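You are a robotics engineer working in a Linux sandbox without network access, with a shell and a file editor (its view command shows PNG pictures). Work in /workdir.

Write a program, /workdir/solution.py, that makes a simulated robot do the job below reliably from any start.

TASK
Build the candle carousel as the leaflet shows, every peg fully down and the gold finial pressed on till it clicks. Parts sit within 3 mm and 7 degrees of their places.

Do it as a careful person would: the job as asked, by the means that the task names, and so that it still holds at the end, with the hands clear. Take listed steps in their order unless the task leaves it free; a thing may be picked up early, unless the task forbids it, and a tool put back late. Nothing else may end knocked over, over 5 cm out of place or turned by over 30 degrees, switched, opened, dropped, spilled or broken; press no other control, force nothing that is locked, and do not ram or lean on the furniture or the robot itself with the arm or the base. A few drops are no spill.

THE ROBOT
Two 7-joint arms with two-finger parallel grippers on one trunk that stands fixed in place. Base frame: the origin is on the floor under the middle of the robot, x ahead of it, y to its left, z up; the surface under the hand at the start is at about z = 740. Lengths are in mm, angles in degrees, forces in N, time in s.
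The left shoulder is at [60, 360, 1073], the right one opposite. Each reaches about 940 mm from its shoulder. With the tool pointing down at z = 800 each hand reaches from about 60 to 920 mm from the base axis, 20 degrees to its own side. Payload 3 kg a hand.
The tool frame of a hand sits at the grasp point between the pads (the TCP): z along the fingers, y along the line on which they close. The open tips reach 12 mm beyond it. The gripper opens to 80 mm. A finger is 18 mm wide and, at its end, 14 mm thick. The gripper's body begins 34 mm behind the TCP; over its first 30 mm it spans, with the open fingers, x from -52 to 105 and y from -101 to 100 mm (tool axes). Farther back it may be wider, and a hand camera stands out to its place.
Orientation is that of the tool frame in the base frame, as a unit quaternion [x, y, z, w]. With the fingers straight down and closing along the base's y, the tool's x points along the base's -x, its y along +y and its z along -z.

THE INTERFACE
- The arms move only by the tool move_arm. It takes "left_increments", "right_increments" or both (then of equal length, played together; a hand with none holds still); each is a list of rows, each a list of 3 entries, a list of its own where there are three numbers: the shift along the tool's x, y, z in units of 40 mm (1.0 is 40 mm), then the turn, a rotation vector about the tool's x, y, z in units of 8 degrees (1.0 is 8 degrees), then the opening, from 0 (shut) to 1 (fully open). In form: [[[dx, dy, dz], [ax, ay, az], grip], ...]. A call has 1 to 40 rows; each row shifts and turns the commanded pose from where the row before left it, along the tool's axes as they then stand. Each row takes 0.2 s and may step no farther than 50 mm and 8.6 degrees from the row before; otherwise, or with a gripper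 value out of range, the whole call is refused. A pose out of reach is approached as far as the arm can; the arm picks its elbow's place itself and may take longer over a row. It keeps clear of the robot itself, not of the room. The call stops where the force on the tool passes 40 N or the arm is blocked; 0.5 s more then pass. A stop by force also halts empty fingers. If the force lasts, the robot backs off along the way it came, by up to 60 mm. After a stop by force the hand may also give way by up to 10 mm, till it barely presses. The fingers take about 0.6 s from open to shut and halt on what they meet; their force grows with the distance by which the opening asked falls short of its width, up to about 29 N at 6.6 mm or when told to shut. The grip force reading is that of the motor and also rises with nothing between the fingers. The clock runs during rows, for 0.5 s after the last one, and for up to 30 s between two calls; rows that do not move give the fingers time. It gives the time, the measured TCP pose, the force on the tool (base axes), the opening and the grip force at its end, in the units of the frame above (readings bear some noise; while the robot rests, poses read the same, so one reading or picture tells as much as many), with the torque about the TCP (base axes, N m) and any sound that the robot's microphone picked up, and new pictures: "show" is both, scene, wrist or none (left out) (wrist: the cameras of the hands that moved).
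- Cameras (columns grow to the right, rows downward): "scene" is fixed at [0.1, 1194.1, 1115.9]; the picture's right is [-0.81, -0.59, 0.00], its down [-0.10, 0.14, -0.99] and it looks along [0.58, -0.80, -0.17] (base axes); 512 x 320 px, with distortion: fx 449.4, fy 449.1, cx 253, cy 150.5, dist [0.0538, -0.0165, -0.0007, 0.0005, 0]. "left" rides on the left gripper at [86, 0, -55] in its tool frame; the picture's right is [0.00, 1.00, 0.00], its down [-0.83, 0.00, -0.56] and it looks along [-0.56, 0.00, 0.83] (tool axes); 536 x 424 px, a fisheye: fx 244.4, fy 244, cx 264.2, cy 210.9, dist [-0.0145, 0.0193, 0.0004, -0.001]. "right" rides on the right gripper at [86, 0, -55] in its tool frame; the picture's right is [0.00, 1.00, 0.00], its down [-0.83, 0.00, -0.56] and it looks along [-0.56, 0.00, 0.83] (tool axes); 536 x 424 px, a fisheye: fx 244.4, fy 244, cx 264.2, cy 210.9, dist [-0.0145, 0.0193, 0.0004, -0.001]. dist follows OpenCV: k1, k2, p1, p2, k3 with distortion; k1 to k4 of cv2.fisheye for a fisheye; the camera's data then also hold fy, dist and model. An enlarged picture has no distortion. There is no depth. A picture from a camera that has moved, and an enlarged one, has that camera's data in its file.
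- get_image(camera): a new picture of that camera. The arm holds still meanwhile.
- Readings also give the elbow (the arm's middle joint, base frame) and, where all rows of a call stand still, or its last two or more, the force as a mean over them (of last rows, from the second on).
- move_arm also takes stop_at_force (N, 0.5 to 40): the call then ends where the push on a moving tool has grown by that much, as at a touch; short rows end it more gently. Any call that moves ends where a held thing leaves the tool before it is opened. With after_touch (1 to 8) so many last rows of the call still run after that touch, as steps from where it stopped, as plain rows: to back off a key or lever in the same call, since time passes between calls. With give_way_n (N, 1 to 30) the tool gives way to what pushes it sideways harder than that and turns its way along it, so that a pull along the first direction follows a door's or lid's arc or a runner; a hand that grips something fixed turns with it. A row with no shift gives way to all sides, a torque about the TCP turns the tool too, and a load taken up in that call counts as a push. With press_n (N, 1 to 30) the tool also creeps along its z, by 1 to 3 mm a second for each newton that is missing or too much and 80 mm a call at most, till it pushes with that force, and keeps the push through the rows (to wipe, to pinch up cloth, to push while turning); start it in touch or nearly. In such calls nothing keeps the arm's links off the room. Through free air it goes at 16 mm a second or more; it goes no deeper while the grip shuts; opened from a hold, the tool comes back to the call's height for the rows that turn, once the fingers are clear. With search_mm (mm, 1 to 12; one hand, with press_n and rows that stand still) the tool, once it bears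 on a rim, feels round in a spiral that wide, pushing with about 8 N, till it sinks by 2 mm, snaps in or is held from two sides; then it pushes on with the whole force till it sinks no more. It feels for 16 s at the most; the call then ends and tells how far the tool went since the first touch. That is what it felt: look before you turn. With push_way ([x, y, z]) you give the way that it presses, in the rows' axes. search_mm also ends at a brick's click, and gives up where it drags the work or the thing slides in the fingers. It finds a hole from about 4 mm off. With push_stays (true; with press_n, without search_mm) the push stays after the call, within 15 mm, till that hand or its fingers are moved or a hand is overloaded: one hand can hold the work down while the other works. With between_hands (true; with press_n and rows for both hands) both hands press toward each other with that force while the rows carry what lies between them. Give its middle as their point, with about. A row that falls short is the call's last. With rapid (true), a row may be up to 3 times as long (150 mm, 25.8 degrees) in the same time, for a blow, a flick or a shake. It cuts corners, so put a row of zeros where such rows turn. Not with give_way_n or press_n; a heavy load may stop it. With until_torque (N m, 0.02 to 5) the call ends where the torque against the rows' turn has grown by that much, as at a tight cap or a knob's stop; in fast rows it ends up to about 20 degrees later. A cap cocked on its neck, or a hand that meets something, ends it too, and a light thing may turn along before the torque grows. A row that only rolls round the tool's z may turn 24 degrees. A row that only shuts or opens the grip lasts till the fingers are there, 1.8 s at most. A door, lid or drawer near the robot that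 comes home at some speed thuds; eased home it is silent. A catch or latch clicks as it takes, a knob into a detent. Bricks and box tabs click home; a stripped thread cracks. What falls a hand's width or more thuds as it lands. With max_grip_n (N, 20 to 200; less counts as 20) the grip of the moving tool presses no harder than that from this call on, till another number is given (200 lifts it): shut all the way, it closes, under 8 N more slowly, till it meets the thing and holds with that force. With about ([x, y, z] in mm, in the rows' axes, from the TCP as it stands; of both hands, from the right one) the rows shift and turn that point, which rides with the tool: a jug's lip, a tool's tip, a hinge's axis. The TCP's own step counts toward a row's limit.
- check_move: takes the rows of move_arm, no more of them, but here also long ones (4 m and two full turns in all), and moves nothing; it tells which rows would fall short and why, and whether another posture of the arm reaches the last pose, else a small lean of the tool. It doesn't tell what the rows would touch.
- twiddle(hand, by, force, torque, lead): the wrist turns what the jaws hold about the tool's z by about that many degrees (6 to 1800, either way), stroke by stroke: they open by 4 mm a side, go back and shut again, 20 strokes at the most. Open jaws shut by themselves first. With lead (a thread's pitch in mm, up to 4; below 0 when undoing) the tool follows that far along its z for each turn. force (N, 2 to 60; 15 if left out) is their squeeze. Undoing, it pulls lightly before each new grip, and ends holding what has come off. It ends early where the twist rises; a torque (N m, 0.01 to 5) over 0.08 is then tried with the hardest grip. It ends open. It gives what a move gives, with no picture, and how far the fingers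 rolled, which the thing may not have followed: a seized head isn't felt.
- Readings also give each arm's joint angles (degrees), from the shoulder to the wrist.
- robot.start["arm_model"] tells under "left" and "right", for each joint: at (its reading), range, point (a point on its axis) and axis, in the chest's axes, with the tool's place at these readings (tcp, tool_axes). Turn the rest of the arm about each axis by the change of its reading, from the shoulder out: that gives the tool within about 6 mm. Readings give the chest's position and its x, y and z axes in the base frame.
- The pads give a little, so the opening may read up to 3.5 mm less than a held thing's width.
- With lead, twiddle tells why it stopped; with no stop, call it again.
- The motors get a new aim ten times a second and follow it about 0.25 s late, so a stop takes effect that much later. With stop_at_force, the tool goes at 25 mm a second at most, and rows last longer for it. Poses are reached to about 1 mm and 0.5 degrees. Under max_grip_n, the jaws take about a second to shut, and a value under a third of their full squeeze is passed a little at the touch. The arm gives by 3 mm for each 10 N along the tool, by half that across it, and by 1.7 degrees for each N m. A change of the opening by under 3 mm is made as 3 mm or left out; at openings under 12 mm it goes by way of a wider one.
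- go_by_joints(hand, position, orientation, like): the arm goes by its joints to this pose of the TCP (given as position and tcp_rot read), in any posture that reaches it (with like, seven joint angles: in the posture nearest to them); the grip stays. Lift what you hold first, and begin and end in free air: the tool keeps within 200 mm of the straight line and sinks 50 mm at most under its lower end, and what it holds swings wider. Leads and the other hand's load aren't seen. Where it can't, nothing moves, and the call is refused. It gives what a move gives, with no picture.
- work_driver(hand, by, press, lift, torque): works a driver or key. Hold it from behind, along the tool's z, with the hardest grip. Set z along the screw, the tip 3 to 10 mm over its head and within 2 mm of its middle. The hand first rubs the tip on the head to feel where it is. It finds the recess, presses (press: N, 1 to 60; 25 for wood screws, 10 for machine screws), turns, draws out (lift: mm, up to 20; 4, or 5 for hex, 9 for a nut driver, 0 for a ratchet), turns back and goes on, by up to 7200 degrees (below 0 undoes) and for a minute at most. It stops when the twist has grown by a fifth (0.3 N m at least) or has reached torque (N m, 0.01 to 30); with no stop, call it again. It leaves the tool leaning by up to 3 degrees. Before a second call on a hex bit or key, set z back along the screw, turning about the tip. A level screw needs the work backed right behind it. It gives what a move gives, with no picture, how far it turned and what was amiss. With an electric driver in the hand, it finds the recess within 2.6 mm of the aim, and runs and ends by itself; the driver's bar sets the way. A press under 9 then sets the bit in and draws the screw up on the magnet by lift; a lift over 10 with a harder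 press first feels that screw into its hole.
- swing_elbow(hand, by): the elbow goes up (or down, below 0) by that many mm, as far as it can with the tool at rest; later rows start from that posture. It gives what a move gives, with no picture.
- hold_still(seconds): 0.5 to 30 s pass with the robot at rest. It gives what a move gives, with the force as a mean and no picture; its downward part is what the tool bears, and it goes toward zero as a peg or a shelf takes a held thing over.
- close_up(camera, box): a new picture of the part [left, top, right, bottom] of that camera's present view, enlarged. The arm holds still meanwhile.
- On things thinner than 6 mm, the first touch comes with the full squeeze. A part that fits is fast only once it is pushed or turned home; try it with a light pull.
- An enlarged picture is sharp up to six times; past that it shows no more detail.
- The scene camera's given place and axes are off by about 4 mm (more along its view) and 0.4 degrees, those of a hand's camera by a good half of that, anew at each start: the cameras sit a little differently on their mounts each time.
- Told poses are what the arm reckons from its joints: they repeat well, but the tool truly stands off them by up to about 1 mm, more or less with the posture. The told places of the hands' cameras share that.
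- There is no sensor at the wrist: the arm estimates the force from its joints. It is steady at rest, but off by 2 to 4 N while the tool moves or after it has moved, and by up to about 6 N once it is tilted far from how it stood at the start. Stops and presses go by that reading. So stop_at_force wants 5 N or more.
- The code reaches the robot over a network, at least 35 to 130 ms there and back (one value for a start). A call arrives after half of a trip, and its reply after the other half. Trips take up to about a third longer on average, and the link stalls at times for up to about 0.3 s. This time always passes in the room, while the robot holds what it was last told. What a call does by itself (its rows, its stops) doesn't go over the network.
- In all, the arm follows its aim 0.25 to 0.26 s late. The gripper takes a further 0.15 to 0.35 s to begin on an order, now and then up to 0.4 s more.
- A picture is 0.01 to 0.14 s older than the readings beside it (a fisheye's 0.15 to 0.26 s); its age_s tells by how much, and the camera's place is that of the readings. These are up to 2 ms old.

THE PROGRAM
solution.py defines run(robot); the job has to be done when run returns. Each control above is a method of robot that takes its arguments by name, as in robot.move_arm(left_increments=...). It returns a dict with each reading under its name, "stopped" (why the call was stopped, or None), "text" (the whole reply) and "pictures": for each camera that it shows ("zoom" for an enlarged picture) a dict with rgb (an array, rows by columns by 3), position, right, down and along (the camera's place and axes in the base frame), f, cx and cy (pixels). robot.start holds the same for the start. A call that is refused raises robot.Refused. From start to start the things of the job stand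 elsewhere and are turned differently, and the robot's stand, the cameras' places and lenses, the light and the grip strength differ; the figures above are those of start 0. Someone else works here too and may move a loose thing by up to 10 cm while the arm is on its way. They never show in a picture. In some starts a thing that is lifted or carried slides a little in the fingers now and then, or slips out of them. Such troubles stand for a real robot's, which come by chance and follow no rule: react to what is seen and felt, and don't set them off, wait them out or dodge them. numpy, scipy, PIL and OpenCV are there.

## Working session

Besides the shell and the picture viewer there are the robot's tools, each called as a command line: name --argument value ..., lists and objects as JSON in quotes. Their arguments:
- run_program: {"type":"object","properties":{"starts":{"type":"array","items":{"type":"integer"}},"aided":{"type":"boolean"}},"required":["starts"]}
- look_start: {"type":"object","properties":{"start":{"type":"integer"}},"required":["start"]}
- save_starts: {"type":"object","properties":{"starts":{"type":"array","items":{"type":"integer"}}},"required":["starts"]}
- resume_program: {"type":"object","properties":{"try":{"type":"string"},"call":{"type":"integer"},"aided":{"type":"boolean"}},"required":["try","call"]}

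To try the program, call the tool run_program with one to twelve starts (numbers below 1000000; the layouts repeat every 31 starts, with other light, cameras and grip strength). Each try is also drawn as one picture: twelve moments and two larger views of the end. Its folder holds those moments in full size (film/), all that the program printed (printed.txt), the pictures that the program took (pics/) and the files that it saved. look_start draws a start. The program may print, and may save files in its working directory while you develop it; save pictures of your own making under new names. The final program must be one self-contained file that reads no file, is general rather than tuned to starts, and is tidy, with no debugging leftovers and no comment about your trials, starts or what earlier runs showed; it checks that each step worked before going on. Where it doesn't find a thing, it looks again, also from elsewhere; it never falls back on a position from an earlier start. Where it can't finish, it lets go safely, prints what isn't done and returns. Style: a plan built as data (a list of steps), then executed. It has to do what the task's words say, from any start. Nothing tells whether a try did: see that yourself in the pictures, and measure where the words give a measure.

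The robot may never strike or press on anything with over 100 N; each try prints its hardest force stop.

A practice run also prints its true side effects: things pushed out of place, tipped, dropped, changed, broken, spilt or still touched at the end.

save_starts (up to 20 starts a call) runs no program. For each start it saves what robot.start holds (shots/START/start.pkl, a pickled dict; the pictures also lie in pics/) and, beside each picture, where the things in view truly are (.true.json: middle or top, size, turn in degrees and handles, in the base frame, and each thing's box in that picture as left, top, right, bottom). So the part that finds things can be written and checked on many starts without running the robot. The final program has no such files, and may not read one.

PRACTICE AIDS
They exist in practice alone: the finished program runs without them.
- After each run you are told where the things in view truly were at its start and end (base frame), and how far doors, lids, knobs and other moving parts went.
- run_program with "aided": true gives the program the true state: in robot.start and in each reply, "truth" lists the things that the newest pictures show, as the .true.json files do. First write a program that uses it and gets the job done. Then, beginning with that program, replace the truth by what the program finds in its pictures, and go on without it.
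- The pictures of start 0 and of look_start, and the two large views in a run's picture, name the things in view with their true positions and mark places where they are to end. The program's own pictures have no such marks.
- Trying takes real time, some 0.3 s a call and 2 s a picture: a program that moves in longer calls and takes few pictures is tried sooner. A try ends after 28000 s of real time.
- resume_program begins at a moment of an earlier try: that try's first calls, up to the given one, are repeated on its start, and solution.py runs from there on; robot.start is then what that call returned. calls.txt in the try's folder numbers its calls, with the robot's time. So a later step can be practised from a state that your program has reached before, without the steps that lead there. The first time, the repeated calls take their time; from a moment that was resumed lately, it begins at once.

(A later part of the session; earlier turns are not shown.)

```bash
cd /workdir; cat src/d_vision.py src/e_hand.py
```

```text
# ---------------------------------------------------------------- pictures

MOUNT = shift(85.6, 0, -54.7) @ turn('y', -34.15) @ turn('z', 90)
OPPONENT = np.array([[1 / 3, 1 / 3, 1 / 3], [1.5, -1.5, 0], [0, -1.5, 1.5]], np.float32)
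WAYS = 8    # into how many directions edges are sorted
# For each ink the range of log brightness over its surroundings, of log red / green and of log blue / green.
INKS = {WOOD: ((-2, 2), (0.02, 0.36), (-0.45, -0.14)), RED: ((-3, 2), (0.42, 3), (-0.35, 0.3)),
        GREEN: ((-3, 2), (-3, -0.15), (-0.6, -0.12)), GOLD: ((-3, 2), (0.08, 0.7), (-3, -0.55)),
        WHITE: ((-0.2, 3), (-0.03, 0.15), (-0.12, 0.06)), BLACK: ((-4, 0), (-0.05, 0.1), (-0.06, 0.11)),
        STEEL: ((-3, 3), (-0.15, 0.2), (-0.2, 0.15)), BLUE: ((-1, 1), (-0.26, -0.1), (0.1, 0.24))}


def sample(image, uv):
    uv = np.ascontiguousarray(uv, np.float32)
    flat = uv.reshape(-1, uv.shape[-2], 2)
    out = cv2.remap(image, flat, None, cv2.INTER_LINEAR, borderMode=cv2.BORDER_REPLICATE)
    return out.reshape(uv.shape[:-1] + image.shape[2:])


def camera_pose(picture):
    axes = np.column_stack([picture['right'], picture['down'], picture['along']])
    return pose(Rotation.from_matrix(axes).as_matrix(), picture['position'])


class View:
    """A picture with its camera's pose and the solids of the hand that took it."""

    def __init__(self, picture, T, hand=NOTHING, tool=None):
        self.picture, self.T, self.hand, self.tool = picture, T, hand, tool
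        self.eye, self.f = T[:3, 3], picture['f']
        self.size = np.array(picture['rgb'].shape[1::-1])
        self.rgb = np.asarray(picture['rgb'], np.float32)
        self.blurred = {}

    def bare(self):
        """The same view without all that has been worked out from it."""
        return View(self.picture, self.T, self.hand, self.tool)

    def within(self, frame):
        """The same view, told in the axes of another frame."""
        view = copy(self)
        view.T, view.hand = inv(frame) @ self.T, place_planes(inv(frame), self.hand)
        view.eye = view.T[:3, 3]
        return view

    def project(self, points):
        p = (np.asarray(points, float) - self.eye) @ self.T[:3, :3]
        pic = self.picture
        if pic.get('model') == 'fisheye':
            r = np.hypot(p[..., 0], p[..., 1]) + 1e-9
            t = np.arctan2(r, p[..., 2])
            scale = t * (1 + sum(k * t ** (2 * i + 2) for i, k in enumerate(pic['dist']))) / r
        else:
            scale = 1 / np.maximum(p[..., 2], 1e-3)
        return p[..., :2] * scale[..., None] * (pic['f'], pic.get('fy', pic['f'])) + (pic['cx'], pic['cy'])

    def holds(self, uv, margin=3):
        return ((uv > margin) & (uv < self.size - 1 - margin)).all(-1)

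    def scale(self, point):
        """Pixels to the millimetre at a point."""
        return self.f / max((point - self.eye) @ self.T[:3, 2], 0.5 * norm(point - self.eye))

    def level(self, blur):
        blur = round(2 * np.log2(max(blur, 0.7))) / 2
        if blur not in self.blurred:
            self.blurred[blur] = cv2.GaussianBlur(cv2.transform(self.rgb, OPPONENT), (0, 0), 2 ** blur)
        return self.blurred[blur]

    @cached_property
    def paint(self):
        """For each ink, how well each pixel matches it."""
        r, g, b = cv2.split(np.log(cv2.GaussianBlur(self.rgb, (0, 0), 1) + 10))
        light = (r + g + b) / 3
        colour = light - cv2.blur(light, (161, 161)), r - g, b - g

        def match(ranges):
            off = [(c - np.clip(c, *limits)) / s for c, limits, s in zip(colour, ranges, (0.25, 0.05, 0.05))]
            return np.float16(np.exp(-0.5 * sum(o * o for o in off)))
        return np.stack([match(INKS[ink]) for ink in sorted(INKS)])

    @cached_property
    def gaps(self):
        """For each direction, how far each pixel is from an edge that runs that way."""
        image = self.level(1)
        slopes = np.stack([cv2.Sobel(image, -1, *d) * np.float32([1, 0.5, 0.5]) for d in ((1, 0), (0, 1))])
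        grain = cv2.medianBlur(np.uint8(np.minimum(5 * norm(slopes, axis=0).max(2), 255)), 41) / np.float32(5)
        dx, dy = 100 * slopes / np.maximum(0.08 * (image[..., 0] + 20), 2.2 * grain)[..., None]
        edge = cv2.Canny(dx.astype(np.int16), dy.astype(np.int16), 100, 180, L2gradient=True) > 0
        way = np.arctan2(2 * (dx * dy).sum(2), (dx * dx - dy * dy).sum(2)) / (2 * np.pi) * WAYS
        masks = [np.uint8(~edge | (np.abs(wrap(way - k, WAYS)) > 0.9)) for k in range(WAYS)]
        return np.stack([np.float16(cv2.distanceTransform(mask, cv2.DIST_L2, 3).clip(0, 999)) for mask in masks])

    def look_up(self, maps, layers, points):
        u, v = np.moveaxis(np.clip(self.project(points) + 0.5, 0, self.size - 1).astype(int), -1, 0)
        return np.float32(maps[layers, v, u])

    def visible(self, points, solids):
        keep = self.holds(self.project(points))
        keep[keep] = ~hidden(points[keep], self.eye, np.concatenate([solids, self.hand]))
        return keep


def white_balance(picture):
    """The gains for red, green and blue that give the table in a picture its true blue."""
    view = View(picture, camera_pose(picture))
    uv = view.project(np.mgrid[560:900:4, -600:600:4, TABLE:TABLE + 1].reshape(3, -1).T)
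    logs = np.log(sample(cv2.GaussianBlur(view.rgb, (0, 0), 1.5), uv[view.holds(uv)][None])[0] + 10)
    blueness = logs[:, 2] - logs[:, 0]
    table = np.median(logs[np.abs(blueness - np.percentile(blueness, 92)) < 0.08], 0)
    return np.exp((-0.145, 0, 0.14) - table + table[1]).astype(np.float32)


def mosaic(wide, tiles, centre, half, pitch):
    """A picture straight down from the wide view's place, pieced together from it and its enlarged tiles."""
    count, f = int(2 * half / pitch), (wide.eye[2] - centre[2]) / pitch
    cx, cy = (wide.eye[:2] - centre[:2]) * (1, -1) / pitch + count / 2
    xs, ys = wide.eye[0] + (np.arange(count) - cx) * pitch, wide.eye[1] - (np.arange(count) - cy) * pitch

    def pixels(view):
        return np.float32([view.project(np.column_stack(np.broadcast_arrays(xs, y, centre[2]))) for y in ys])
    coarse = sample(wide.rgb, pixels(wide))
    rgb, total = coarse * 1e-3, 1e-3
    for tile in tiles:
        uv = pixels(tile)
        weight = np.clip(np.minimum(uv - 2, np.float32(tile.size - 3) - uv).min(-1, keepdims=True) / 30, 0, 1)
        patch = sample(tile.rgb, uv) * weight
        gains = (coarse * weight).sum(0).sum(0) / (patch.sum(0).sum(0) + 1)
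        rgb, total = rgb + patch * gains, total + weight
    return View({'rgb': rgb / total, 'f': f, 'cx': cx, 'cy': cy}, pose(at=wide.eye) @ turn('x', 180), wide.hand)


def trace(view, rows, reach):
    """Looks across each model edge for the picture's edge: its place, normal, offset and strength."""
    uv = view.project(rows[:, :3])
    along = unit(view.project(rows[:, :3] + 0.1 * rows[:, 3:6]) - uv)
    across = along[:, ::-1] * (-1, 1)
    step = max(0.7, reach / 5)
    s = np.arange(-12, 13) * step
    grid = uv[:, None] + s[None, :, None] * across[:, None]
    image = view.level(0.7 * step)
    lines = [sample(image, grid + k * 1.5 * step * along[:, None]) for k in (-1, 0, 1)]
    mean = sum(lines) / 3
    change = norm(mean[:, 2:] - mean[:, :-2], axis=2)
    slant = norm(lines[2] - lines[0], axis=2)[:, 1:-1] / 1.5
    left, mid, right = change[:, :-2], change[:, 1:-1], change[:, 2:]
    clean = np.maximum(mid - slant[:, 1:-1], 0) * (mid >= left) * (mid > right) / (mean[:, 2:-2, 0] + 20)
    strength = clean ** 2 / (clean ** 2 + 0.06 ** 2)
    offset = s[2:-2] + step * 0.5 * (left - right) / np.minimum(left - 2 * mid + right, -1e-6) * (clean > 0)
    best = (strength * np.exp(-0.5 * (offset / reach) ** 2)).argmax(1)
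    pick = np.arange(len(uv)), best
    return uv + offset[pick][:, None] * across, across, offset[pick], strength[pick]


def placed(rows, T, count):
    """At most so many of the rows of point, directions and ink, moved by T."""
    rows = rows[np.linspace(0, len(rows) - 1, min(count, len(rows))).astype(int)]
    return np.hstack([carry(T, rows[:, :3]), rows[:, 3:6] @ T[:3, :3].T, rows[:, -1:]])


def edges_in(view, shape, T, solids, count=900):
    """The model's edge points that the view can see."""
    rows = placed(shape.outline(carry(inv(T), view.eye)), T, count)
    return rows[view.visible(rows[:, :3], np.concatenate([place_planes(T, shape.solids), solids]))]


def rate(shape, poses, views, reach, solids=NOTHING, count=100):
    """How well the pictures bear out each of some poses that lie near the first one, from 0 to 1."""
    T, moves = poses[0], poses @ inv(poses[0])
    edge, paint, edge_count, paint_count = np.zeros(len(poses)), np.zeros(len(poses)), 0, 0
    for view in views:
        rows = edges_in(view, shape, T, solids, count)
        if len(rows) < 3:
            continue
        along = view.project(rows[:, :3] + 0.1 * rows[:, 3:6]) - view.project(rows[:, :3])
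        ways = np.round(np.arctan2(along[:, 0], -along[:, 1]) / np.pi * WAYS).astype(int) % WAYS
        gaps = view.look_up(view.gaps, ways, carry(moves, rows[:, :3])) / max(reach * view.scale(rows[0, :3]), 1)
        edge, edge_count = edge + (1 / (1 + gaps * gaps)).sum(1), edge_count + len(rows)
        facing = np.sum(shape.skin[:, 3:6] * unit(carry(inv(T), view.eye) - shape.skin[:, :3]), 1) > 0.3
        rows = placed(shape.skin[facing], T, count // 2)
        rows = rows[view.visible(rows[:, :3], np.concatenate([place_planes(T, shape.solids), solids]))]
        paint = paint + view.look_up(view.paint, rows[:, 6].astype(int), carry(moves, rows[:, :3])).sum(1)
        paint_count += len(rows)
    return edge / (edge_count + 0.1 * count) * (0.2 + 0.8 * paint / (paint_count + 1))


def polish(shape, T, views, spreads, slack, solids=NOTHING):
    """A random search round T in ever smaller spreads (mm); slack caps its steps (mm, degrees)."""
    random = np.random.default_rng(0)
    for spread in spreads:
        arms = carry(T, shape.skin[::5, :3]) - carry(T, shape.middle)
        inertia, axes = np.linalg.eigh(np.eye(3) * np.sum(arms * arms) - arms.T @ arms)
        steps = random.normal(size=(300, 6)) * spread * (np.arange(300) > 0)[:, None]
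        steps[:, 3:] = steps[:, 3:] * np.minimum(np.degrees(np.sqrt(len(arms) / inertia)), 5) @ axes.T
        steps *= np.minimum(1, np.array(slack) / steps.std(0))

        def moved(step):
            return pose(at=step[..., :3]) @ spin(step[..., 3:], carry(T, shape.middle)) @ T
        score = rate(shape, moved(steps), views, 0.6 * spread, solids, 160)
        T = moved(steps[np.argsort(-score)[:5]].mean(0))
    return T


def fit(shape, T, views, reaches, slack, solids=NOTHING, expected=None, middle=None):
    """The pose near T at which the model's edges lie on the pictures' edges.

    slack (mm, degrees) is how far it is likely to be from the expected pose, turning about its middle.
    """
    start, middle = T if expected is None else expected, shape.middle if middle is None else middle
    prior = np.diag(1 / np.array(slack, float) ** 2)
    for reach in reaches:
        matches = []
        for view in views:
            rows = edges_in(view, shape, T, solids)
            if len(rows) > 5:
                scale = view.scale(carry(T, middle))
                spot, across, _, strength = trace(view, rows, max(reach * scale, 1.0))
                matches.append((view, carry(inv(T), rows[:, :3]), spot, across, strength, max(reach * scale / 2, 0.6)))
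        for _ in range(3):
            pivot = carry(T, middle)
            H = prior.copy()
            pull = prior @ np.concatenate([carry(start, middle) - pivot, rotation_of(start @ inv(T))])
            for view, points, spot, across, strength, spread in matches:
                P = carry(T, points)
                uv = view.project(P)
                slope = np.sum((view.project(P + 0.01 * np.eye(3)[:, None]) - uv) * across, 2).T / 0.01
                J = np.hstack([slope, np.radians(np.cross(P - pivot, slope))])
                miss = np.sum((spot - uv) * across, 1)
                weight = strength / (1 + (miss / spread) ** 2) ** 2 / (2 * spread) ** 2
                H += J.T @ (J * weight[:, None])
                pull += J.T @ (miss * weight)
            step = np.linalg.solve(H, pull)
            T = shift(*step[:3]) @ spin(step[3:], pivot) @ T
    return T


def locate(shape, T, views, solids, slack, wide, middle=None):
    """The score and the pose of a thing that should be within slack of T, but may have shifted by the wide slack."""
    found = []
    for start, leeway, bonus in ((T, slack, 0.05), (polish(shape, T, views, (4, 3, 2, 1.4, 1, 0.7), wide, solids), wide, 0)):
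        P = fit(shape, start, views, (1.5, 1, 0.6, 0.4, 0.3), leeway, solids, middle=middle)
        found.append((rate(shape, P[None], views, 0.4, solids, 300)[0], bonus, P))
    return max(found, key=lambda row: row[0] + row[1])[::2]


# ---------------------------------------------------------------- the hand

CAMERA = Shape(4).block(np.vstack([corners((25,), (-14, 14), (-105, -80)), corners((80, 108), (-15, 15), (-80, -45))]), BLACK)


def pads_shape(width):
    """The finger pads, with those edges that the hand's own camera sees sharply."""
    shape = Shape(0.5)
    for side in (-1, 1):
        shape.box(0, side * (width / 2 + 4.5), 8.5, 3.5, -4.3, 9.4, BLACK)
    shape.edges = shape.edges[:0]
    for ends in (((-9, 1, -4.8), (-9, 8, -4.8)), ((9, 1, 9.95), (9, 8.5, 9.95)),
                 ((9, 9.28, -4.3), (9, 9.28, 9.4)), ((-8.5, 8.24, -4.8), (8, 8.24, -4.8))):
        for side in (-1, 1):
            shape.wire(*[(x, side * (width / 2 + y), z) for x, y, z in ends])
    return shape


@cache
def hand_shape(width):
    """The hand and wrist in the tool frame, with the fingers (the first four solids) that far apart."""
    shape, w = Shape(3), width / 2
    for side in (-1, 1):
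        shape.block(corners((-9, 9), (side * w, side * (w + 14.5)), (-7, 12)), BLACK)
        shape.block(np.vstack([corners((-9, 9), (side * (w + 8), side * (w + 15)), (-3,)),
                               corners((-10.5, 10.5), (side * (w + 14), side * (w + 26)), (-20, -35))]), WHITE)
    shape.step = 5
    shape.block(np.vstack([corners((-20, 20), (-101, 101), (-34,)), corners((-28, 28), (-101, 101), (-105,))]), WHITE)
    shape.box(-40, 0, 12, 17, -82, -41, BLACK).box(0, 0, 30, 88, -145, -105, WHITE)
    shape.block(prism(ring(57, 12), -270, -105), WHITE)
    return shape


@cache
def hand_points(width):
    """Points all over the hand and its camera."""
    points = np.vstack([rows[:, :3] for shape in (hand_shape(width), CAMERA) for rows in (shape.edges, shape.skin)])
    tips = corners((-9, 0, 9), [side * (width / 2 + y) for side in (-1, 1) for y in (0, 7, 14.5)], (12,))
    grain = np.where(points[:, 2:] > -30, 3, np.where(points[:, 2:] > -110, 6, 14))
    return np.vstack([tips, points[np.unique(np.hstack([points // grain, grain]), axis=0, return_index=True)[1]]])
```

```bash
cd /workdir; cat src/f_arm.py; cat dev/dbg.py dev/lg.sh dev/state.py; ls runs | tail -20
```

```text
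# ---------------------------------------------------------------- the arms

UPPER_ARM, FOREARM, WRIST_OFFSET, HAND_LENGTH = 326.6, 392.8, 88, 207
LONGEST = 714    # the distance from shoulder to wrist that is not to be passed


class Trouble(Exception):
    """A step did not go as it should."""


def across(v, axis):
    return v - axis * np.sum(v * axis, -1, keepdims=True)


class Arm:
    """One arm: its reach, its moves, its fingers and its camera."""

    def __init__(self, robot, side):
        self.robot, self.side, self.reading = robot, side, robot.start
        self.sign = 1 if side == 'left' else -1
        chest = pose(np.transpose(robot.start['chest axes']), robot.start['chest position'])
        self.shoulder = carry(chest, robot.start['arm_model'][side]['point'][0])
        self.home = shift(620, 540 * self.sign, 1140) @ DOWN
        self.lens, self.mount, self.opening = robot.start['pictures'][side], MOUNT, self.width()
        self.gains = white_balance(self.lens)
        self.aim = self.told()               # the pose that the arm has last been told to hold
        self.load, self.hold = None, None    # the thing in the fingers, and the grip on it
        self.trying, self.failures = None, []    # the pose that it is working toward, and those that came to nothing
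        self.heard, self.offsets = '', []    # the sounds since it took the thing; how the camera's told place was off

    def read(self, name):
        return np.array(self.reading[f'{self.side}_{name}'], float)

    def told(self):
        return pose(Rotation.from_quat(self.read('tcp_rot')).as_matrix(), self.read('position'))

    def width(self):
        return float(self.read('width'))

    # Reach

    def wrist(self, T):
        """With the elbow up: the place of the wrist, and the way from there along the forearm."""
        z = T[..., :3, 2]
        back = T[..., :3, 3] - HAND_LENGTH * z
        forearm = self.shoulder - back
        for _ in range(3):
            inward = self.shoulder - back - WRIST_OFFSET * unit(across(forearm, z))
            span = norm(inward, axis=-1, keepdims=True)
            rise = np.arccos(np.clip((FOREARM ** 2 + span ** 2 - UPPER_ARM ** 2) / (2 * FOREARM * span), -1, 1)) + 0.2
            forearm = np.cos(rise) * unit(inward) + np.sin(rise) * unit(across(UP, unit(inward)))
        return self.shoulder - inward, forearm

    def posture(self, T):
        """The wrist's distance from the shoulder, its bend, and the winding of the last joint."""
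        wrist, forearm = self.wrist(T)
        x, y = np.sum(forearm * T[..., :3, 0], -1), np.sum(forearm * T[..., :3, 1], -1)
        winding = wrap(np.degrees(np.arctan2(y, x)) + 45 * self.sign) - 45 * self.sign
        return norm(wrist - self.shoulder, axis=-1), angle(-forearm, T[..., :3, 2]), winding

    def plain_joints(self, T):
        """The joint angles for a pose with the elbow straight up."""
        (wrist, forearm), (span, bend, winding) = self.wrist(T), self.posture(T)
        out, under = wrist - self.shoulder, unit(across(-UP, forearm))
        cosines = [(UPPER_ARM ** 2 + b ** 2 - c ** 2) / (2 * UPPER_ARM * b) for b, c in ((span, FOREARM), (FOREARM, span))]
        at_shoulder, at_elbow = np.degrees(np.arccos(np.clip(cosines, -1, 1)))
        sweep, roll = np.degrees(np.arctan2([out[1], T[:3, 2] @ np.cross(under, forearm)], [out[0], T[:3, 2] @ under]))
        return np.array([-self.sign * sweep, angle(out, UP) - at_shoulder - 14.6, 0, 206.7 - at_elbow,
                         -self.sign * roll, bend, self.sign * winding])

    def wound_up(self):
        return np.abs(self.read('joint angles') - self.plain_joints(self.aim))[[0, 2]].max() > 55

    def strain(self, T, lenient=False):
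        """How near the poses are to the arm's limits; infinite beyond them."""
        span, bend, winding = self.posture(T)
        nearness = np.stack([(span - LONGEST) / 50 + 1, (400 - span) / 110, (50 - bend) / 35, (bend - 115) / 35,
                             (np.abs(winding + 45 * self.sign) - 100) / 55])
        return np.where(nearness.max(0) < 1 + 0.08 * lenient, 1.5 * np.sum(np.maximum(nearness, 0) ** 2, 0), np.inf)

    def misgivings(self, poses):
        """A cost for each earlier failure near the poses."""
        return sum(3 * (norm((poses - T)[:, :3] / (0.4, 0.4, 0.4, 25), axis=(1, 2)) < 1) for T in self.failures)

    def drawn_in(self, T):
        """The poses, drawn toward the shoulder where the arm is too short for them."""
        inward = self.shoulder - self.wrist(T)[0]
        return pose(at=unit(inward) * np.maximum(norm(inward, axis=-1, keepdims=True) - LONGEST - 2, 0)) @ T

    # Moves

    def split(self, T):
        """A pose as position, lean and a yaw that is counted the way the last joint winds."""
        lean, out = swing(-UP, T[:3, 2]), T[:3, 3] - self.shoulder
        near = np.degrees(np.arctan2(out[1], out[0])) + self.posture(T)[2]
        return np.array([*T[:3, 3], *lean, near + wrap(heading(spin(-lean) @ T @ DOWN) - near)])

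    def line(self, start, end, pace=45.0):
        """Poses from start to end, a row's length apart."""
        a, b = self.split(start), self.split(end)
        if apart(start, end)[1] < 20:
            b[6] = a[6] + wrap(b[6] - a[6])
        count = int(np.ceil(max(norm((b - a)[:3]) / pace, norm((b - a)[3:]) / min(pace, 7.5), 1)))
        v = a + (b - a) * np.linspace(0, 1, count + 1)[1:, None]
        return pose(at=v[:, :3]) @ spin(v[:, 3:6]) @ turn('z', v[:, 6]) @ DOWN

    def path(self, stops, pace=45.0):
        return np.concatenate([self.line(a, b, pace) for a, b in zip([self.aim, *stops], stops)])

    def rows(self, path):
        steps = inv(np.concatenate([[self.aim], path[:-1]])) @ path
        grip = float(np.clip(self.opening / 80, 0, 1))
        rows = [[(step[:3, 3] / 40).tolist(), (rotation_of(step) / 8).tolist(), grip] for step in steps]
        return {f'{self.side}_increments': rows}

    def reaches(self, *stops):
        path = self.path(stops)
        reply = self.robot.check_move(**self.rows(path[::-1 - (len(path) - 1) // 40][::-1]))
        if 'fall short' in reply['text']: LOG.append(('   ' + reply['text'][:260], 0, stops[-1], 'reach'))  #DEV
        return 'fall short' not in reply['text']

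    def note(self, reply, T):
        """Takes in the reply to a move to T; tells whether the tool got there."""
        self.reading, self.heard = reply, self.heard + str(reply.get('heard', ''))
        miss = inv(T) @ self.told()
        arrived = not reply['stopped'] and norm(miss[:3, 3]) < 5 and norm(rotation_of(miss)) < 4
        self.aim = T @ pose(at=miss[:3, 3] / 4) @ spin(rotation_of(miss) / 4) if arrived else self.told()
        if self.load and self.width() < max(0.4 * self.hold['width'], self.hold['width'] - 12):
            self.load.state, self.load.T, self.load = 'lost', self.told(), None
            raise Trouble(f'a part slipped out of the {self.side} hand')
        return arrived

    def go(self, *stops, pace=45.0, **options):
        """Moves through the poses; tells whether it got to the last one."""
        path = self.path(stops, pace)
        parts = [path[first:first + 40] for first in range(0, len(path), 40)]
        return all(self.note(self.robot.move_arm(**self.rows(part), **options), part[-1]) for part in parts)

    def swing_to(self, T):
        """Goes to a pose by the joints, in a plain elbow-up posture; tells whether it got there."""
        try:
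            reply = self.robot.go_by_joints(hand=self.side, position=T[:3, 3].tolist(), like=self.plain_joints(T).tolist(),
                                            orientation=Rotation.from_matrix(T[:3, :3]).as_quat().tolist())
        except self.robot.Refused:
            return False
        arrived = self.note(reply, T)
        self.aim = self.told()
        return arrived

    def lift_elbow(self):
        return self.note(self.robot.swing_elbow(hand=self.side, by=200), self.aim)

    def lower(self, level, force, pace=1.5):
        """Goes straight down to a level, or till it bears on something with that force; gives the level it got to."""
        for _ in range(4):
            before = self.told()[2, 3]
            if self.go(raised(self.aim, level - self.aim[2, 3]), pace=pace, stop_at_force=force):
                break
            if before - self.told()[2, 3] < 0.8:
                break
        return self.told()[2, 3]

    def fingers(self, opening):
        self.opening = opening
        self.go(self.aim)

    def points(self):
        """Points all over the hand and what it holds, in the tool's axes."""
        load = [carry(inv(self.hold['held']), self.load.kind.points[::4])] if self.load else []
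        return np.vstack([hand_points(round(self.width())), *load])

    # The camera

    def seen(self, picture):
        picture = {**picture, 'rgb': np.minimum(picture['rgb'] * self.gains, 255 * self.gains.min())}
        tool = camera_pose(picture) @ inv(MOUNT)
        self.offsets.append((self.told() - tool)[:3, 3])
        tool = pose(at=np.median(self.offsets, 0)) @ tool
        return View(picture, tool @ self.mount, place_planes(tool, hand_shape(round(self.width())).solids), tool)

    def view(self):
        return self.seen(self.robot.get_image(camera=self.side)['pictures'][self.side])

    def zoom(self, points):
        """An enlarged picture that takes in the points."""
        wide = View(self.lens, self.told() @ self.mount)
        uv = np.clip(wide.project(points), 0, wide.size)
        middle, half = (uv.min(0) + uv.max(0)) / 2, np.maximum(np.ptp(uv, axis=0) / 2, 30)
        box = np.clip([middle - half, middle + half + 1], 0, wide.size).astype(int).ravel().tolist()
        return self.seen(self.robot.close_up(camera=self.side, box=box)['pictures']['zoom'])

    def close_view(self, *regions):
        """An enlarged picture that takes in the regions and what the hand holds."""
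        load = [carry(self.told() @ inv(self.hold['held']), self.load.kind.points)] if self.load else []
        return self.zoom(np.vstack([*regions, *load]))

    def station(self, centre, distance):
        """A pose from which the camera looks down on a point, past the fingers."""
        stands = pose(at=centre) @ turn('y', np.arange(15, -45, -5)) @ DOWN
        stands = stands @ shift(*(distance * np.array([0.31, 0, -0.95]) - MOUNT[:3, 3]))
        return self.drawn_in(stands[np.argmin(np.minimum(self.strain(stands), 9) + 0.07 * np.arange(len(stands)))])

    def calibrate(self):
        """Finds how the camera truly sits, from the finger pads in its picture, if they show well."""
        self.fingers(44)
        width = self.width()
        pads, view = pads_shape(width), self.zoom(carry(self.told(), corners((-14, 14), (-38, 38), (-12, 14))))
        view.hand = NOTHING
        T = polish(pads, view.tool, [view], (4, 3, 2, 1, 0.5), (4, 4, 4, 0.01, 0.01, 0.01))
        T = fit(pads, T, [view], (0.6, 0.4, 0.2, 0.15, 0.15), (4, 4, 4, 0.1, 0.1, 0.15))
        self.fingers(80)
        LOG.append(('pads', rate(pads, T[None], [view], 0.25)[0], inv(view.tool) @ T, 'calibrate'))  #DEV
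        if rate(pads, T[None], [view], 0.25)[0] > 0.6:
            self.mount = inv(T) @ view.T

    def sheet(self, centre, half):
        """A sharp picture of the square of table round a point."""
        quarters = [corners((-15 * i, half * i), (-15 * j, half * j), (0,)) for i in (-1, 1) for j in (-1, 1)]
        tiles = quarters if half > 150 else [np.vstack(quarters)]
        return mosaic(self.view(), [self.zoom(centre + tile) for tile in tiles], centre, half, 0.6)


# ---- dev hooks
import pickle, traceback, base64, zlib, time
np.set_printoptions(precision=2, suppress=True, linewidth=200)
RESUME = None
ABORT, LONGEST_RUN = 7, 4800
#RESUME#
KN = {k.name: k for k in FITTINGS + PARTS}
class Spy:
    def __init__(s, robot): s.r, s.n, s.start, s.Refused = robot, 0, robot.start, robot.Refused
    def __getattr__(s, name):
        def call(**kw):
            try: out = getattr(s.r, name)(**kw)
            except s.Refused as e:
                log(f'  REFUSED {name} {e}'); s.n += 1; raise
            s.n += 1
            if 'truth' in out: s.truth = out['truth']
            if name in ('move_arm', 'hold_still', 'go_by_joints'):
                side = kw.get('hand', 'left' if 'left_increments' in kw else 'right'); opts = {k: v for k, v in kw.items() if 'incr' not in k and k != 'push_way' and name != 'go_by_joints'}
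                snd = [f'{k}={out[k]}' for k in out if 'sound' in k or 'heard' in k]
                log(f"  #{s.n} t{out['t']} {side[0]} n{len(kw.get(side + '_increments', []))} {np.array(out[side + '_position'])} F{np.array(out[side + '_ft_force'])} w{out[side + '_width']} {'q' + str(np.round(out[side + '_joint angles']).astype(int)) if len(kw.get(side + '_increments', [])) not in range(1, 14) else ''} {opts or ''} {(out['stopped'] or '')[:60]} {' '.join(snd)}" + (' JOINTS' if name == 'go_by_joints' else ''), 1 if snd or name == 'go_by_joints' else 2)
                if snd or out['stopped']: log('     ' + out['text'].replace('\n', ' | ')[:900], 3)
            return out
        return call
def log(text, level=1):
    open('log.txt', 'a').write(f'{level} {text}\n')
class Log(list):
    def append(s, x):
        n, score, T, tag = x
        if isinstance(tag, str) or tag: log(f'    {tag if isinstance(tag, str) else "found"} {n} {score:.2f} {T[:3, 3].round(1)} {rotation_of(T).round(1)}')
LOG = Log()
def state_of(w):
    th = w.scene.things; ix = lambda t: None if t is None else th.index(t)
    return dict(table=np.packbits(w.scene.table), things=[(t.kind.name, t.T, t.state, ix(t.base)) for t in th], wanted=w.wanted,
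                arms=[(a.mount, a.opening, ix(a.load), None if a.hold is None else {k: np.array(a.hold[k]) for k in GRIP.names}) for a in w.arms])
def hold_of(g):
    if g is None or not isinstance(g, dict): return None
    h = np.zeros(1, GRIP)[0]
    for k in g: h[k] = g[k]
    return h
def restore(w, d):
    w.scene.table = np.unpackbits(d['table']).reshape(CELLS); th = w.scene.things = [Thing(KN[n], T, st) for n, T, st, b in d['things']]
    w.wanted = d.get('wanted', SAME)
    for t, r in zip(th, d['things']): t.base = None if r[3] is None else th[r[3]]
    for a, (m, o, l, g) in zip(w.arms, d['arms']): a.mount, a.opening, a.load, a.hold = m, o, None if l is None else th[l], hold_of(g)
def hook(spy):
    def checkpoint(name):
        real = getattr(Workshop, name)
        def f(self, *a, **k):
            spy.w = self
            if name != 'survey': pickle.dump(state_of(self), open(f'cp{spy.n}.pkl', 'wb'))
            extra = ''
            if name == 'take': g = a[0]; extra = f"{g.arm.side} {g.thing.kind.name} at {g.thing.middle.round()} tilt {angle(g.tool[:3, 2], -UP):.0f} twist {apart(g.grip['tool'], g.grip['held'])[1]:.0f} w{g.grip['width']} firm {g.grip['firm']} {g.grip['held'][:3, 3]}"
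            if name == 'set_in': extra = f"{a[2][:3, 3].round()} tilt {angle((a[2] @ a[0].hold['held'])[:3, 2], -UP):.0f} blind {blindness(a[1], a[0].hold):.1f}"
            if name == 'lay_down' and a[1] is not None: extra = f"{a[1][:3, 3].round()} z {a[1][:3, 2]}"
            log(f'CP {spy.n} {name} {[x.kind.name for x in a if hasattr(x, "kind")] or ""} {extra} real {time.time() - T0:.0f} MB {MB()}')
            if name == 'survey' and RESUME: return restore(self, RESUME[1])
            if name == 'draw_near' and RESUME and (self.scene.all(*PARTS, state='built') or self.holder()): return
            if name == 'true_up' and RESUME and a[0] is TURNTABLE and (self.scene.all(PILLAR, state='built') or self.holder()): return
            if self.troubles >= ABORT or time.time() - T0 > LONGEST_RUN or max([t.layings for t in self.scene.things] + [0]) > 3: raise RuntimeError('dev abort')
            return real(self, *a, **k)
        setattr(Workshop, name, f)
    for name in ('survey', 'fetch', 'take', 'draw_near', 'set_in', 'press', 'unwind', 'hand_over', 'lay_down', 'look_for', 'scan', 'inspect', 'shove', 'rake', 'true_up', 'put_away'):
        if hasattr(Workshop, name): checkpoint(name)
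    for name in ('zoom', 'sheet'):
        def wrap_(real):
            def f(self, *a):
                v = real(self, *a)
                pic = dict(v.picture, rgb=np.uint8(np.clip(v.picture['rgb'], 0, 255)))
                if not (v.tool is not None and getattr(self, 'tiling', 0)):
                    pickle.dump((pic, v.T, v.hand, v.tool, self.side, state_of(spy.w)), open(f'v{spy.n}{"s" if v.tool is None else ""}.pkl', 'wb'))
                    log(f'  #{spy.n} picture', 2)
                return v
            def g(self, *a):
                self.tiling = 1
                try: return f(self, *a)
                finally: self.tiling = 0
            return f if name == 'zoom' else g
        setattr(Arm, name, wrap_(getattr(Arm, name)))
T0 = time.time()
real_run = run
def run(robot):
    global RESUME
    spy = Spy(robot)
    if RESUME:
        RESUME = pickle.loads(zlib.decompress(base64.b64decode(RESUME))); spy.n = RESUME[0]; spy.start = {**spy.hold_still(seconds=0.5), **RESUME[2]}
    pickle.dump(spy.start, open('start.pkl', 'wb'))
    hook(spy)
    try:
        if 'experiment' in globals():
            w = Workshop(spy); w.survey(); experiment(w, spy)
        else:
            real_run(spy)
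    except Exception:
        log(traceback.format_exc()); print(traceback.format_exc()[-600:])
    pickle.dump(state_of(spy.w), open('end.pkl', 'wb')); print('built', len(spy.w.scene.all(*PARTS, state='built')), 'real', round(time.time() - T0), 'MB', __import__('resource').getrusage(0).ru_maxrss // 1024)
#!/bin/bash
# usage: lg.sh run from_pattern  -> level 1 log from the first line matching
grep '^1' /workdir/runs/$1/log.txt | grep -v -e found -e sweep | cut -c3-170 | sed -e 's/ \[0. 0. 0.\]//g' -e 's/^    / /' | sed -n "/${2:-CP}/,/${3:-NEVERMATCH}/p"
# scene_of(run, call) -> scene, arms from a checkpoint; why(scene, arms, thing) explains missing grasps
exec(open("/workdir/dev/t_plan.py").read().split("\nif __name__")[0])
def scene_of(run,call):
    d=pickle.load(open(f'/workdir/runs/{run}/{"end" if call=="end" else f"cp{call}"}.pkl','rb'))
    class R: start=pickle.load(open(f'/workdir/runs/{run}/start.pkl','rb'))
    arms=[Arm(R,k) for k in ('left','right')]
    sc=Scene(); sc.table=np.unpackbits(d['table']).reshape(CELLS); th=sc.things=[Thing(KN[n],T,st) for n,T,st,b in d['things']]
    for t,r in zip(th,d['things']): t.base=None if r[3] is None else th[r[3]]
    for a,(m,o,l,g) in zip(arms,d['arms']):
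        a.mount,a.opening,a.load=m,o,None if l is None else th[l]
        if g is not None:
            a.hold=np.zeros(1,GRIP)[0]
            for k in g: a.hold[k]=g[k]
    return sc,arms
def why(sc,arms,t,top=2):
    room,around=Room(sc.but(t)),Room(sc.but())
    print(t.kind.name,t.middle,'low',t.points[:,2].min().round(1),'z',t.T[:3,2],'x',t.T[:3,0])
    for rough in (False,True):
        g=grips_of(t.kind,rough)
        if not len(g): continue
        if t.kind is VANE and t.T[2,2]>.99: g=g[are_square(g)]
        tools=product(levelled(t.kind,t.T),likenesses(t.kind))[None]@g['tool'][:,None]
        gi=np.repeat(np.arange(len(g)),tools.shape[1]); tools=tools.reshape(-1,4,4); ok=angle(tools[:,:3,2],-UP)<70
        tools,gi=tools[ok],gi[ok]; M=[]; Wp=[]
        for i,T in zip(gi,tools):
            c,o=hand_points(int(g['width'][i])),hand_points(int(g['opening'][i])); worst=[]
            def m(r,P,pts):
                W=carry(P,pts); body=pts[:,2]<-33
                v=(W[:,2]-r.maps[(r.levels(pts,1+2*body),)+cells(W)]-np.where(body,4,.7)); worst.append((v.min(),pts[v.argmin()].round(),W[v.argmin()].round())); return v
            mo=m(room,T,o); f=o[:,2]>-33
            M.append([m(room,T,c[c[:,2]>-33]).min(),mo[f].min(),mo[~f].min(),m(around,T@shift(z=-APPROACH),o).min()]); Wp.append(min(worst,key=lambda w:w[0])[1:])
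        M=np.array(M); A=np.array([room.arm_cost(a,tools) for a in arms]).min(0)
        print(' rough' if rough else ' fine',len(M),'closed,open,body,approach,arm',(M>0).sum(0),np.isfinite(A).sum(),'fingers&body',(M[:,:3]>0).all(1).sum(),'all',((M>0).all(1)&np.isfinite(A)).sum())
        for k in np.argsort(-M.min(1)+99*~np.isfinite(A))[:top]: print('    ',M[k],A[k].round(1),g['tool'][gi[k]][:3,3],tools[k][:3,2],g['width'][gi[k]],*Wp[k])
def plot(sc,path='/workdir/view/a.png',marks=()):
    h=relief(sc.but()); im=cv2.applyColorMap(np.uint8(np.clip((h-740)**.5*16,0,255)),cv2.COLORMAP_TURBO); im[sc.table==0]//=2
    for p in marks: cv2.circle(im,tuple(int(v) for v in cells(np.array(p))[::-1]),4,(255,255,255),-1)
    cv2.imwrite(path,im[100:800,250:1550][::-1,::-1])
029_start116
029_start126
029_start128
029_start131
029_start134
029_start139
029_start141
029_start144
029_start74
030_start128
031_start128
032_start155
032_start158
032_start163
032_start164
032_start169
032_start177
032_start179
032_start183
032_start185
```

```bash
cd /workdir; grep -h -e "tray" runs/032_start183/log.txt | cut -c1-170 | head -30; echo; grep -h "correct" runs/032_start1*/log.txt | cut -c1-150 | head -60; cat runs/032_start183/printed.txt | tail; ls runs/032_start183 | head -30
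```

```text
1     found left tray 0.37 [ 791.5 -260.4  742.5] [ -0.2   2.2 179.9]
1     found right tray 0.21 [797.9 342.  740.6] [ 0.2 -0.1 -2.7]
1     correct right tray 0.37 [ 794.4 -261.9  742.3] [-1.8  0.1 -0.2]
1     correct left tray 0.47 [799.5 343.1 740.1] [ 0.3  0.  -2.7]

1     correct right tray 0.45 [ 740.6 -222.9  739.7] [-0.1  0.2  7.8]
1     correct left tray 0.47 [744.  400.6 740.2] [ 0.4  0.5 -0.1]
1     correct plinth 0.62 [738.8  99.5 739.6] [ 0.1  0.4 -2.8]
1     correct right tray 0.38 [ 743.4 -159.7  740.3] [-0.1  0.6  0. ]
1     correct left tray 0.53 [743.3 452.4 739.4] [0.2 0.1 0.1]
1     correct plinth 0.64 [763.3 140.6 739.8] [0.1 0.1 5.3]
1     correct right tray 0.51 [ 743.6 -160.1  740.1] [0.  0.6 0. ]
1     correct right tray 0.47 [ 683.8 -178.7  739.1] [0.2 0.1 6.1]
1     correct left tray 0.51 [695.9 400.7 739.6] [0.5 0.2 0. ]
1     correct plinth 0.64 [662.7 111.  739.7] [  0.3   0.5 -43.8]
1     correct right tray 0.50 [ 640.2 -223.4  739.4] [-0.2  0.1 -4.2]
1     correct left tray 0.45 [645.2 349.  740.2] [ 0.3  0.4 -0. ]
1     correct plinth 0.66 [598.5  67.5 739.9] [  0.1   0.3 -50.2]
1     correct right tray 0.53 [ 640.5 -223.3  739.2] [-0.2  0.2 -4.2]
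1     correct right tray 0.44 [ 643.7 -229.3  739.8] [-0.5 -0.   1.5]
1     correct left tray 0.41 [644.6 399.9 741. ] [-1.   0.2  0.2]
1     correct plinth 0.66 [659.2  91.9 739.5] [ -0.    0.3 -27.7]
1     correct plinth 0.01 [662.7  98.8 739.1] [  0.3   0.2 -29.8]
1     correct plinth 0.71 [630.6 156.7 739.3] [ -0.1   0.1 -28.4]
1     correct plinth 0.22 [592.3 126.7 738.8] [ -0.   -0.  -27.9]
1     correct plinth 0.21 [592.5 126.1 739.8] [-0.1 -0.  28.7]
1     correct plinth 0.20 [592.4 127.5 739.2] [  0.    0.  -28.3]
1     correct plinth 0.19 [592.3 127.7 740.2] [ -0.2   0.1 -28.5]
1     correct plinth 0.16 [592.8 126.8 738.6] [ -0.1   0.1 -30.3]
1     correct plinth 0.16 [592.8 127.2 740. ] [ 0.1 -0.1 30. ]
1     correct plinth 0.32 [592.4 126.4 738.6] [  0.    0.1 -28.7]
1     correct plinth 0.17 [592.1 126.7 738.6] [  0.1   0.  -29.9]
1     correct plinth 0.17 [592.1 126.9 739.3] [ 0.1 -0.1 17.6]
1     correct right tray 0.39 [ 738.6 -203.   740.6] [-0.2  0.6 -1.5]
1     correct left tray 0.53 [748.7 422.  739.2] [-0.1  0.2  1.1]
1     correct plinth 0.65 [729.8  83.  739.5] [ 0.   0.2 18.9]
1     correct right tray 0.53 [ 738.2 -202.8  740.2] [-0.3  0.7 -1.3]
1     correct right tray 0.47 [ 740.1 -167.5  739.6] [ 0.1  0.2 -0.3]
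1     correct left tray 0.55 [736.1 442.1 739.4] [0.1 0.1 0.2]
1     correct plinth 0.66 [744.3 139.  740.5] [  0.    0.4 -11.4]
1     correct right tray 0.37 [ 794.4 -261.9  742.3] [-1.8  0.1 -0.2]
1     correct left tray 0.47 [799.5 343.1 740.1] [ 0.3  0.  -2.7]
1     correct plinth 0.68 [751.6  18.4 739.7] [-0.  -0.2 14.1]
1     correct right tray 0.47 [ 680.9 -324.5  740.1] [  0.4  -0.1 -11.7]
1     correct left tray 0.50 [688.5 280.8 739. ] [0.2 0.2 1.8]
1     correct plinth 0.70 [657.1  -4.5 740.5] [-0.2  0.1 56.5]
1 x hub could not be set in.
Not done: set in 1 x hub; set in 1 x finial; set in 6 x vane; look the carousel over; turn the vanes as the leaflet shows.
built 11 real 2540 MB 367
calls.txt
cp100.pkl
cp110.pkl
cp117.pkl
cp124.pkl
cp134.pkl
cp139.pkl
cp146.pkl
cp156.pkl
cp161.pkl
cp166.pkl
cp174.pkl
cp185.pkl
cp190.pkl
cp197.pkl
cp208.pkl
cp213.pkl
cp220.pkl
cp230.pkl
cp237.pkl
cp245.pkl
cp255.pkl
cp260.pkl
cp268.pkl
cp278.pkl
cp283.pkl
cp290.pkl
cp300.pkl
cp307.pkl
cp314.pkl
```

```bash
cd /workdir; dev/lg.sh 032_start169 "CP 5[0-9][0-9]" "CP 6[4-9][0-9]" | head -90; cat dev/t_plan.py | head -80
```

```text
CP 508 fetch ['vane']  real 2236 MB (414, 225)
 review vane 0.84 [ 690.5 -288.4  759.9] [-12.2  34.1 -89.4]
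 again vane 0.84 [ 690.5 -288.3  760. ] [-12.3  34.2 -89.4]
 over? vane -0.10 [ 690.5 -288.4  759.9] [-12.2  34.1 -89.4]
CP 515 take  right vane at [ 687. -341.  752.] tilt 15 twist 22 w9 firm True [13.  0. 13.] real 2282 MB (414, 285)
 grip w8.3 vane 0.67 [-1.8  0.2  2.9] [ 1.5 -3.2 -0.1]
CP 522 set_in ['vane'] [612. 128. 892.] tilt 4 blind 0.0 real 2307 MB (414, 244)
 grip w8.3 vane 0.69 [ 0.  -0.1 -0. ] [-0.3  0.   0. ]
 base hub 0.51 [ 0.4 -0.2 -0.3] [-0.2 -2.2  0.1]
 down 0.0 0.0  vane 12.97 [ 1.2  0.3 -0. ]
 grip w8.3 vane 0.55 [-0. -0. -0.] [-0.3  0.   0. ]
 grip w8.3 vane 0.55 [ 0.  0. -0.] [-0. -0. -0.]
 base hub 0.58 [-1.4  0.1  0.2] [-1.   3.3 -0.1]
 touch ray [ 0.64 -0.01 -0.77] vane 2.53 [-2.2  0.3 -0.3]
 down 0.0 0.0  vane 0.31 [-0.7 -0.3 -0. ]
 grip w8.3 vane 0.55 [ 0. -0. -0.] [-0.1 -0.  -0. ]
 seated vane 0.70 [0.1 0.6 0.6] [-2.   1.6 -0.6]
CP 538 fetch ['vane']  real 2421 MB (414, 229)
 review vane 0.78 [ 765.  -113.8  764.7] [  3.    3.9 -88.6]
CP 543 take  right vane at [ 766. -167.  765.] tilt 27 twist 0 w9 firm True [23.75  0.   11.85] real 2444 MB (414, 279)
 grip w8.3 vane 0.58 [ 0.3 -0.5 -0.4] [-2.  -1.3  0.2]
CP 550 set_in ['vane'] [601. 111. 892.] tilt 23 blind 4.0 real 2469 MB (414, 238)
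 grip w8.3 vane 0.57 [ 0.   0.1 -0.1] [ 0.4 -0.  -0.1]
 base hub 0.12 [0.7 0.6 0.3] [-0.3  0.3 -0. ]
CP 555 scan   real 2502 MB (414, 238)
 correct plinth 0.22 [592.3 126.7 738.8] [ -0.   -0.  -27.9]
 correct plinth 0.21 [592.5 126.1 739.8] [-0.1 -0.  28.7]
 TROUBLE the hub is not where it was 0.00
CP 570 set_in ['vane'] [601. 111. 892.] tilt 23 blind 4.0 real 2585 MB (414, 349)
 grip w8.3 vane 0.59 [ 0.1 -0.1 -0. ] [-0.2 -0.   0.1]
 base hub 0.12 [0.7 0.5 0.3] [-0.2  0.3  0. ]
CP 575 scan   real 2618 MB (414, 238)
 correct plinth 0.20 [592.4 127.5 739.2] [  0.    0.  -28.3]
 correct plinth 0.19 [592.3 127.7 740.2] [ -0.2   0.1 -28.5]
 TROUBLE the hub is not where it was 0.00
CP 590 set_in ['vane'] [601. 111. 892.] tilt 23 blind 4.0 real 2700 MB (414, 349)
 grip w8.3 vane 0.59 [ 0.  -0.  -0.1] [-0.1 -0.   0. ]
 base hub 0.10 [0.7 0.6 0.3] [-0.3  0.3  0. ]
CP 595 scan   real 2725 MB (414, 349)
 correct plinth 0.16 [592.8 126.8 738.6] [ -0.1   0.1 -30.3]
 correct plinth 0.16 [592.8 127.2 740. ] [ 0.1 -0.1 30. ]
 TROUBLE the hub is not where it was 0.00
CP 610 set_in ['vane'] [601. 111. 892.] tilt 23 blind 4.0 real 2790 MB (414, 225)
 grip w8.3 vane 0.57 [ 0. -0. -0.] [-0.1 -0.   0. ]
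 base hub 0.11 [0.7 0.5 0.2] [-0.2  0.3  0. ]
CP 615 scan   real 2815 MB (414, 238)
 correct plinth 0.32 [592.4 126.4 738.6] [  0.    0.1 -28.7]
 TROUBLE the hub is not where it was 0.00
CP 630 set_in ['vane'] [602. 110. 892.] tilt 23 blind 4.0 real 2889 MB (414, 342)
 grip w8.3 vane 0.58 [ 0.1  0.1 -0. ] [ 0. -0. -0.]
 base hub 0.03 [0.1 0.8 0.5] [-0.4  0.   0. ]
CP 635 scan   real 2920 MB (414, 342)
 correct plinth 0.17 [592.1 126.7 738.6] [  0.1   0.  -29.9]
 correct plinth 0.17 [592.1 126.9 739.3] [ 0.1 -0.1 17.6]
 TROUBLE the hub is not where it was 0.00
CP 650 lay_down  [ 589. -256.  770.] z [-0.45 -0.28  0.85] real 3000 MB (414, 344)
exec(open('dev/t_find.py').read().split("if __name__")[0])
def place_plinth(sc,arms):
    pl=sc.all(PLINTH)[0]
    if 'plinth_move' in globals(): pl.T=plinth_move(sc,arms)@pl.T; return
    p=pl.T[:2,3]; mid=np.mean([t.T[1,3] for t in sc.all(LEFT_TRAY,RIGHT_TRAY)]); y=np.clip(0,mid-50,mid+50); pl.T[:2,3]=min(p[0],60+np.sqrt(720**2-(360+abs(y))**2)),y
def simulate(sc,arms,s,stop=None):
    place_plinth(sc,arms); pl=sc.all(PLINTH)[0]
    line=f'{s} {pl.T[:2,3].round()} h{heading(pl.T)%120:.0f}:'; t0=time.time()
    for step in STEPS:
        line+=f' | {step.kind.name[:4]}'; n=0
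        while things:=sc.all(step.kind,state='loose'):
            if stop and stop(step,things): return step,things
            P=Planner(sc,arms,step); G=P.choose(things); seat=None; n+=1
            if G is None and n<step.kind.count+6 and (mv:=P.tray_move(tray:=sc.all(RIGHT_TRAY)[0],things)) is not None:
                line+=f' SLIDE{mv[:2,3]}'
                for o in sc.carried_by(tray): o.T=mv@o.T
                continue
            if G is None and n<step.kind.count+6:
                for o in sc.beside(things):
                    Q=Planner(sc,arms,step_of(o)); H=Q.choose([o],None,True)
                    if H:
                        arm=H.arm; arm.load,arm.hold,o.state=o,H.grip.copy(),'held'; Q=Planner(sc,arms,step_of(o)); T=Q.laying(arm); T=Q.laying(arm,anyhow=True) if T is None else T
                        arm.load=None; line+=f' CLEAR {o.kind.name}{T[:2,3].round()}t{angle(T[:3,2],UP):.0f}'; o.T,o.state=surfaced(o.kind,raised(T,-12),T[:3,3]+1000*UP,sc.but()),'loose'; break
                else: H=None
                if H: continue
            if G and n<step.kind.count+6:
                t=G.thing; arm=G.arm; arm.load,arm.hold,t.state=t,G.grip.copy(),'held'
                line+=f' {arm.side[0]}{angle(G.tool[:3,2],-UP):.0f}'+(f'w{G.grip["width"]}' if step.kind in (VANE,SNOWMAN) else '')+(f'r{apart(G.grip["tool"],G.grip["held"])[1]:.0f}' if apart(G.grip["tool"],G.grip["held"])[1]>1 else '')+('^' if step.kind is VANE and t.T[2,2]<.99 else '')+('' if G.grip['firm'] else '~')
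                P=Planner(sc,arms,step); T=None
                for _ in range(4):
                    seat=P.seat_for(arm,G.seat)
                    if seat is not None:
                        line+=f'/{angle((seat@arm.hold["held"])[:3,2],-UP):.0f}'+('B' if blindness(step,arm.hold)>1 else ''); break
                    T=None if step.kind is VANE else P.laying(arm,True)
                    if T is not None: break
                    way=P.handover(arm)
                    if way is None: T=P.laying(arm,False); line+='!' if T is not None else '!!'; T=P.laying(arm,anyhow=True) if T is None else T; break
                    arm.load=None; arm=arms[arm is arms[0]]; arm.load,arm.hold=t,way[1]; line+=f'>H{way[1]["width"]}'
                arm.load=None
                if seat is None:
                    if T is not None:
                        line+=f'>L{T[:2,3].round()}'; t.T,t.state=surfaced(t.kind,raised(T,-12),T[:3,3]+1000*UP,sc.but()),'loose'; continue
                    line+='>STUCK'; seat=P.seats[0]
            else:
                t=things[0]; seat=P.seats[0]; line+=f' NONE{t.middle.round()}t{angle(t.T[:3,2],UP):.0f}'
            t.T=seat; t.state='built'; t.base=sc.all(step.base)[0]
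    print(line,f'{time.time()-t0:.0f}s',flush=True)
if __name__=='__main__':
  for s in map(int,sys.argv[1:]):
    simulate(load_scene(f'/tmp/scene{s}.pkl'),[arm_of(s,k) for k in ('left','right')],s)
```

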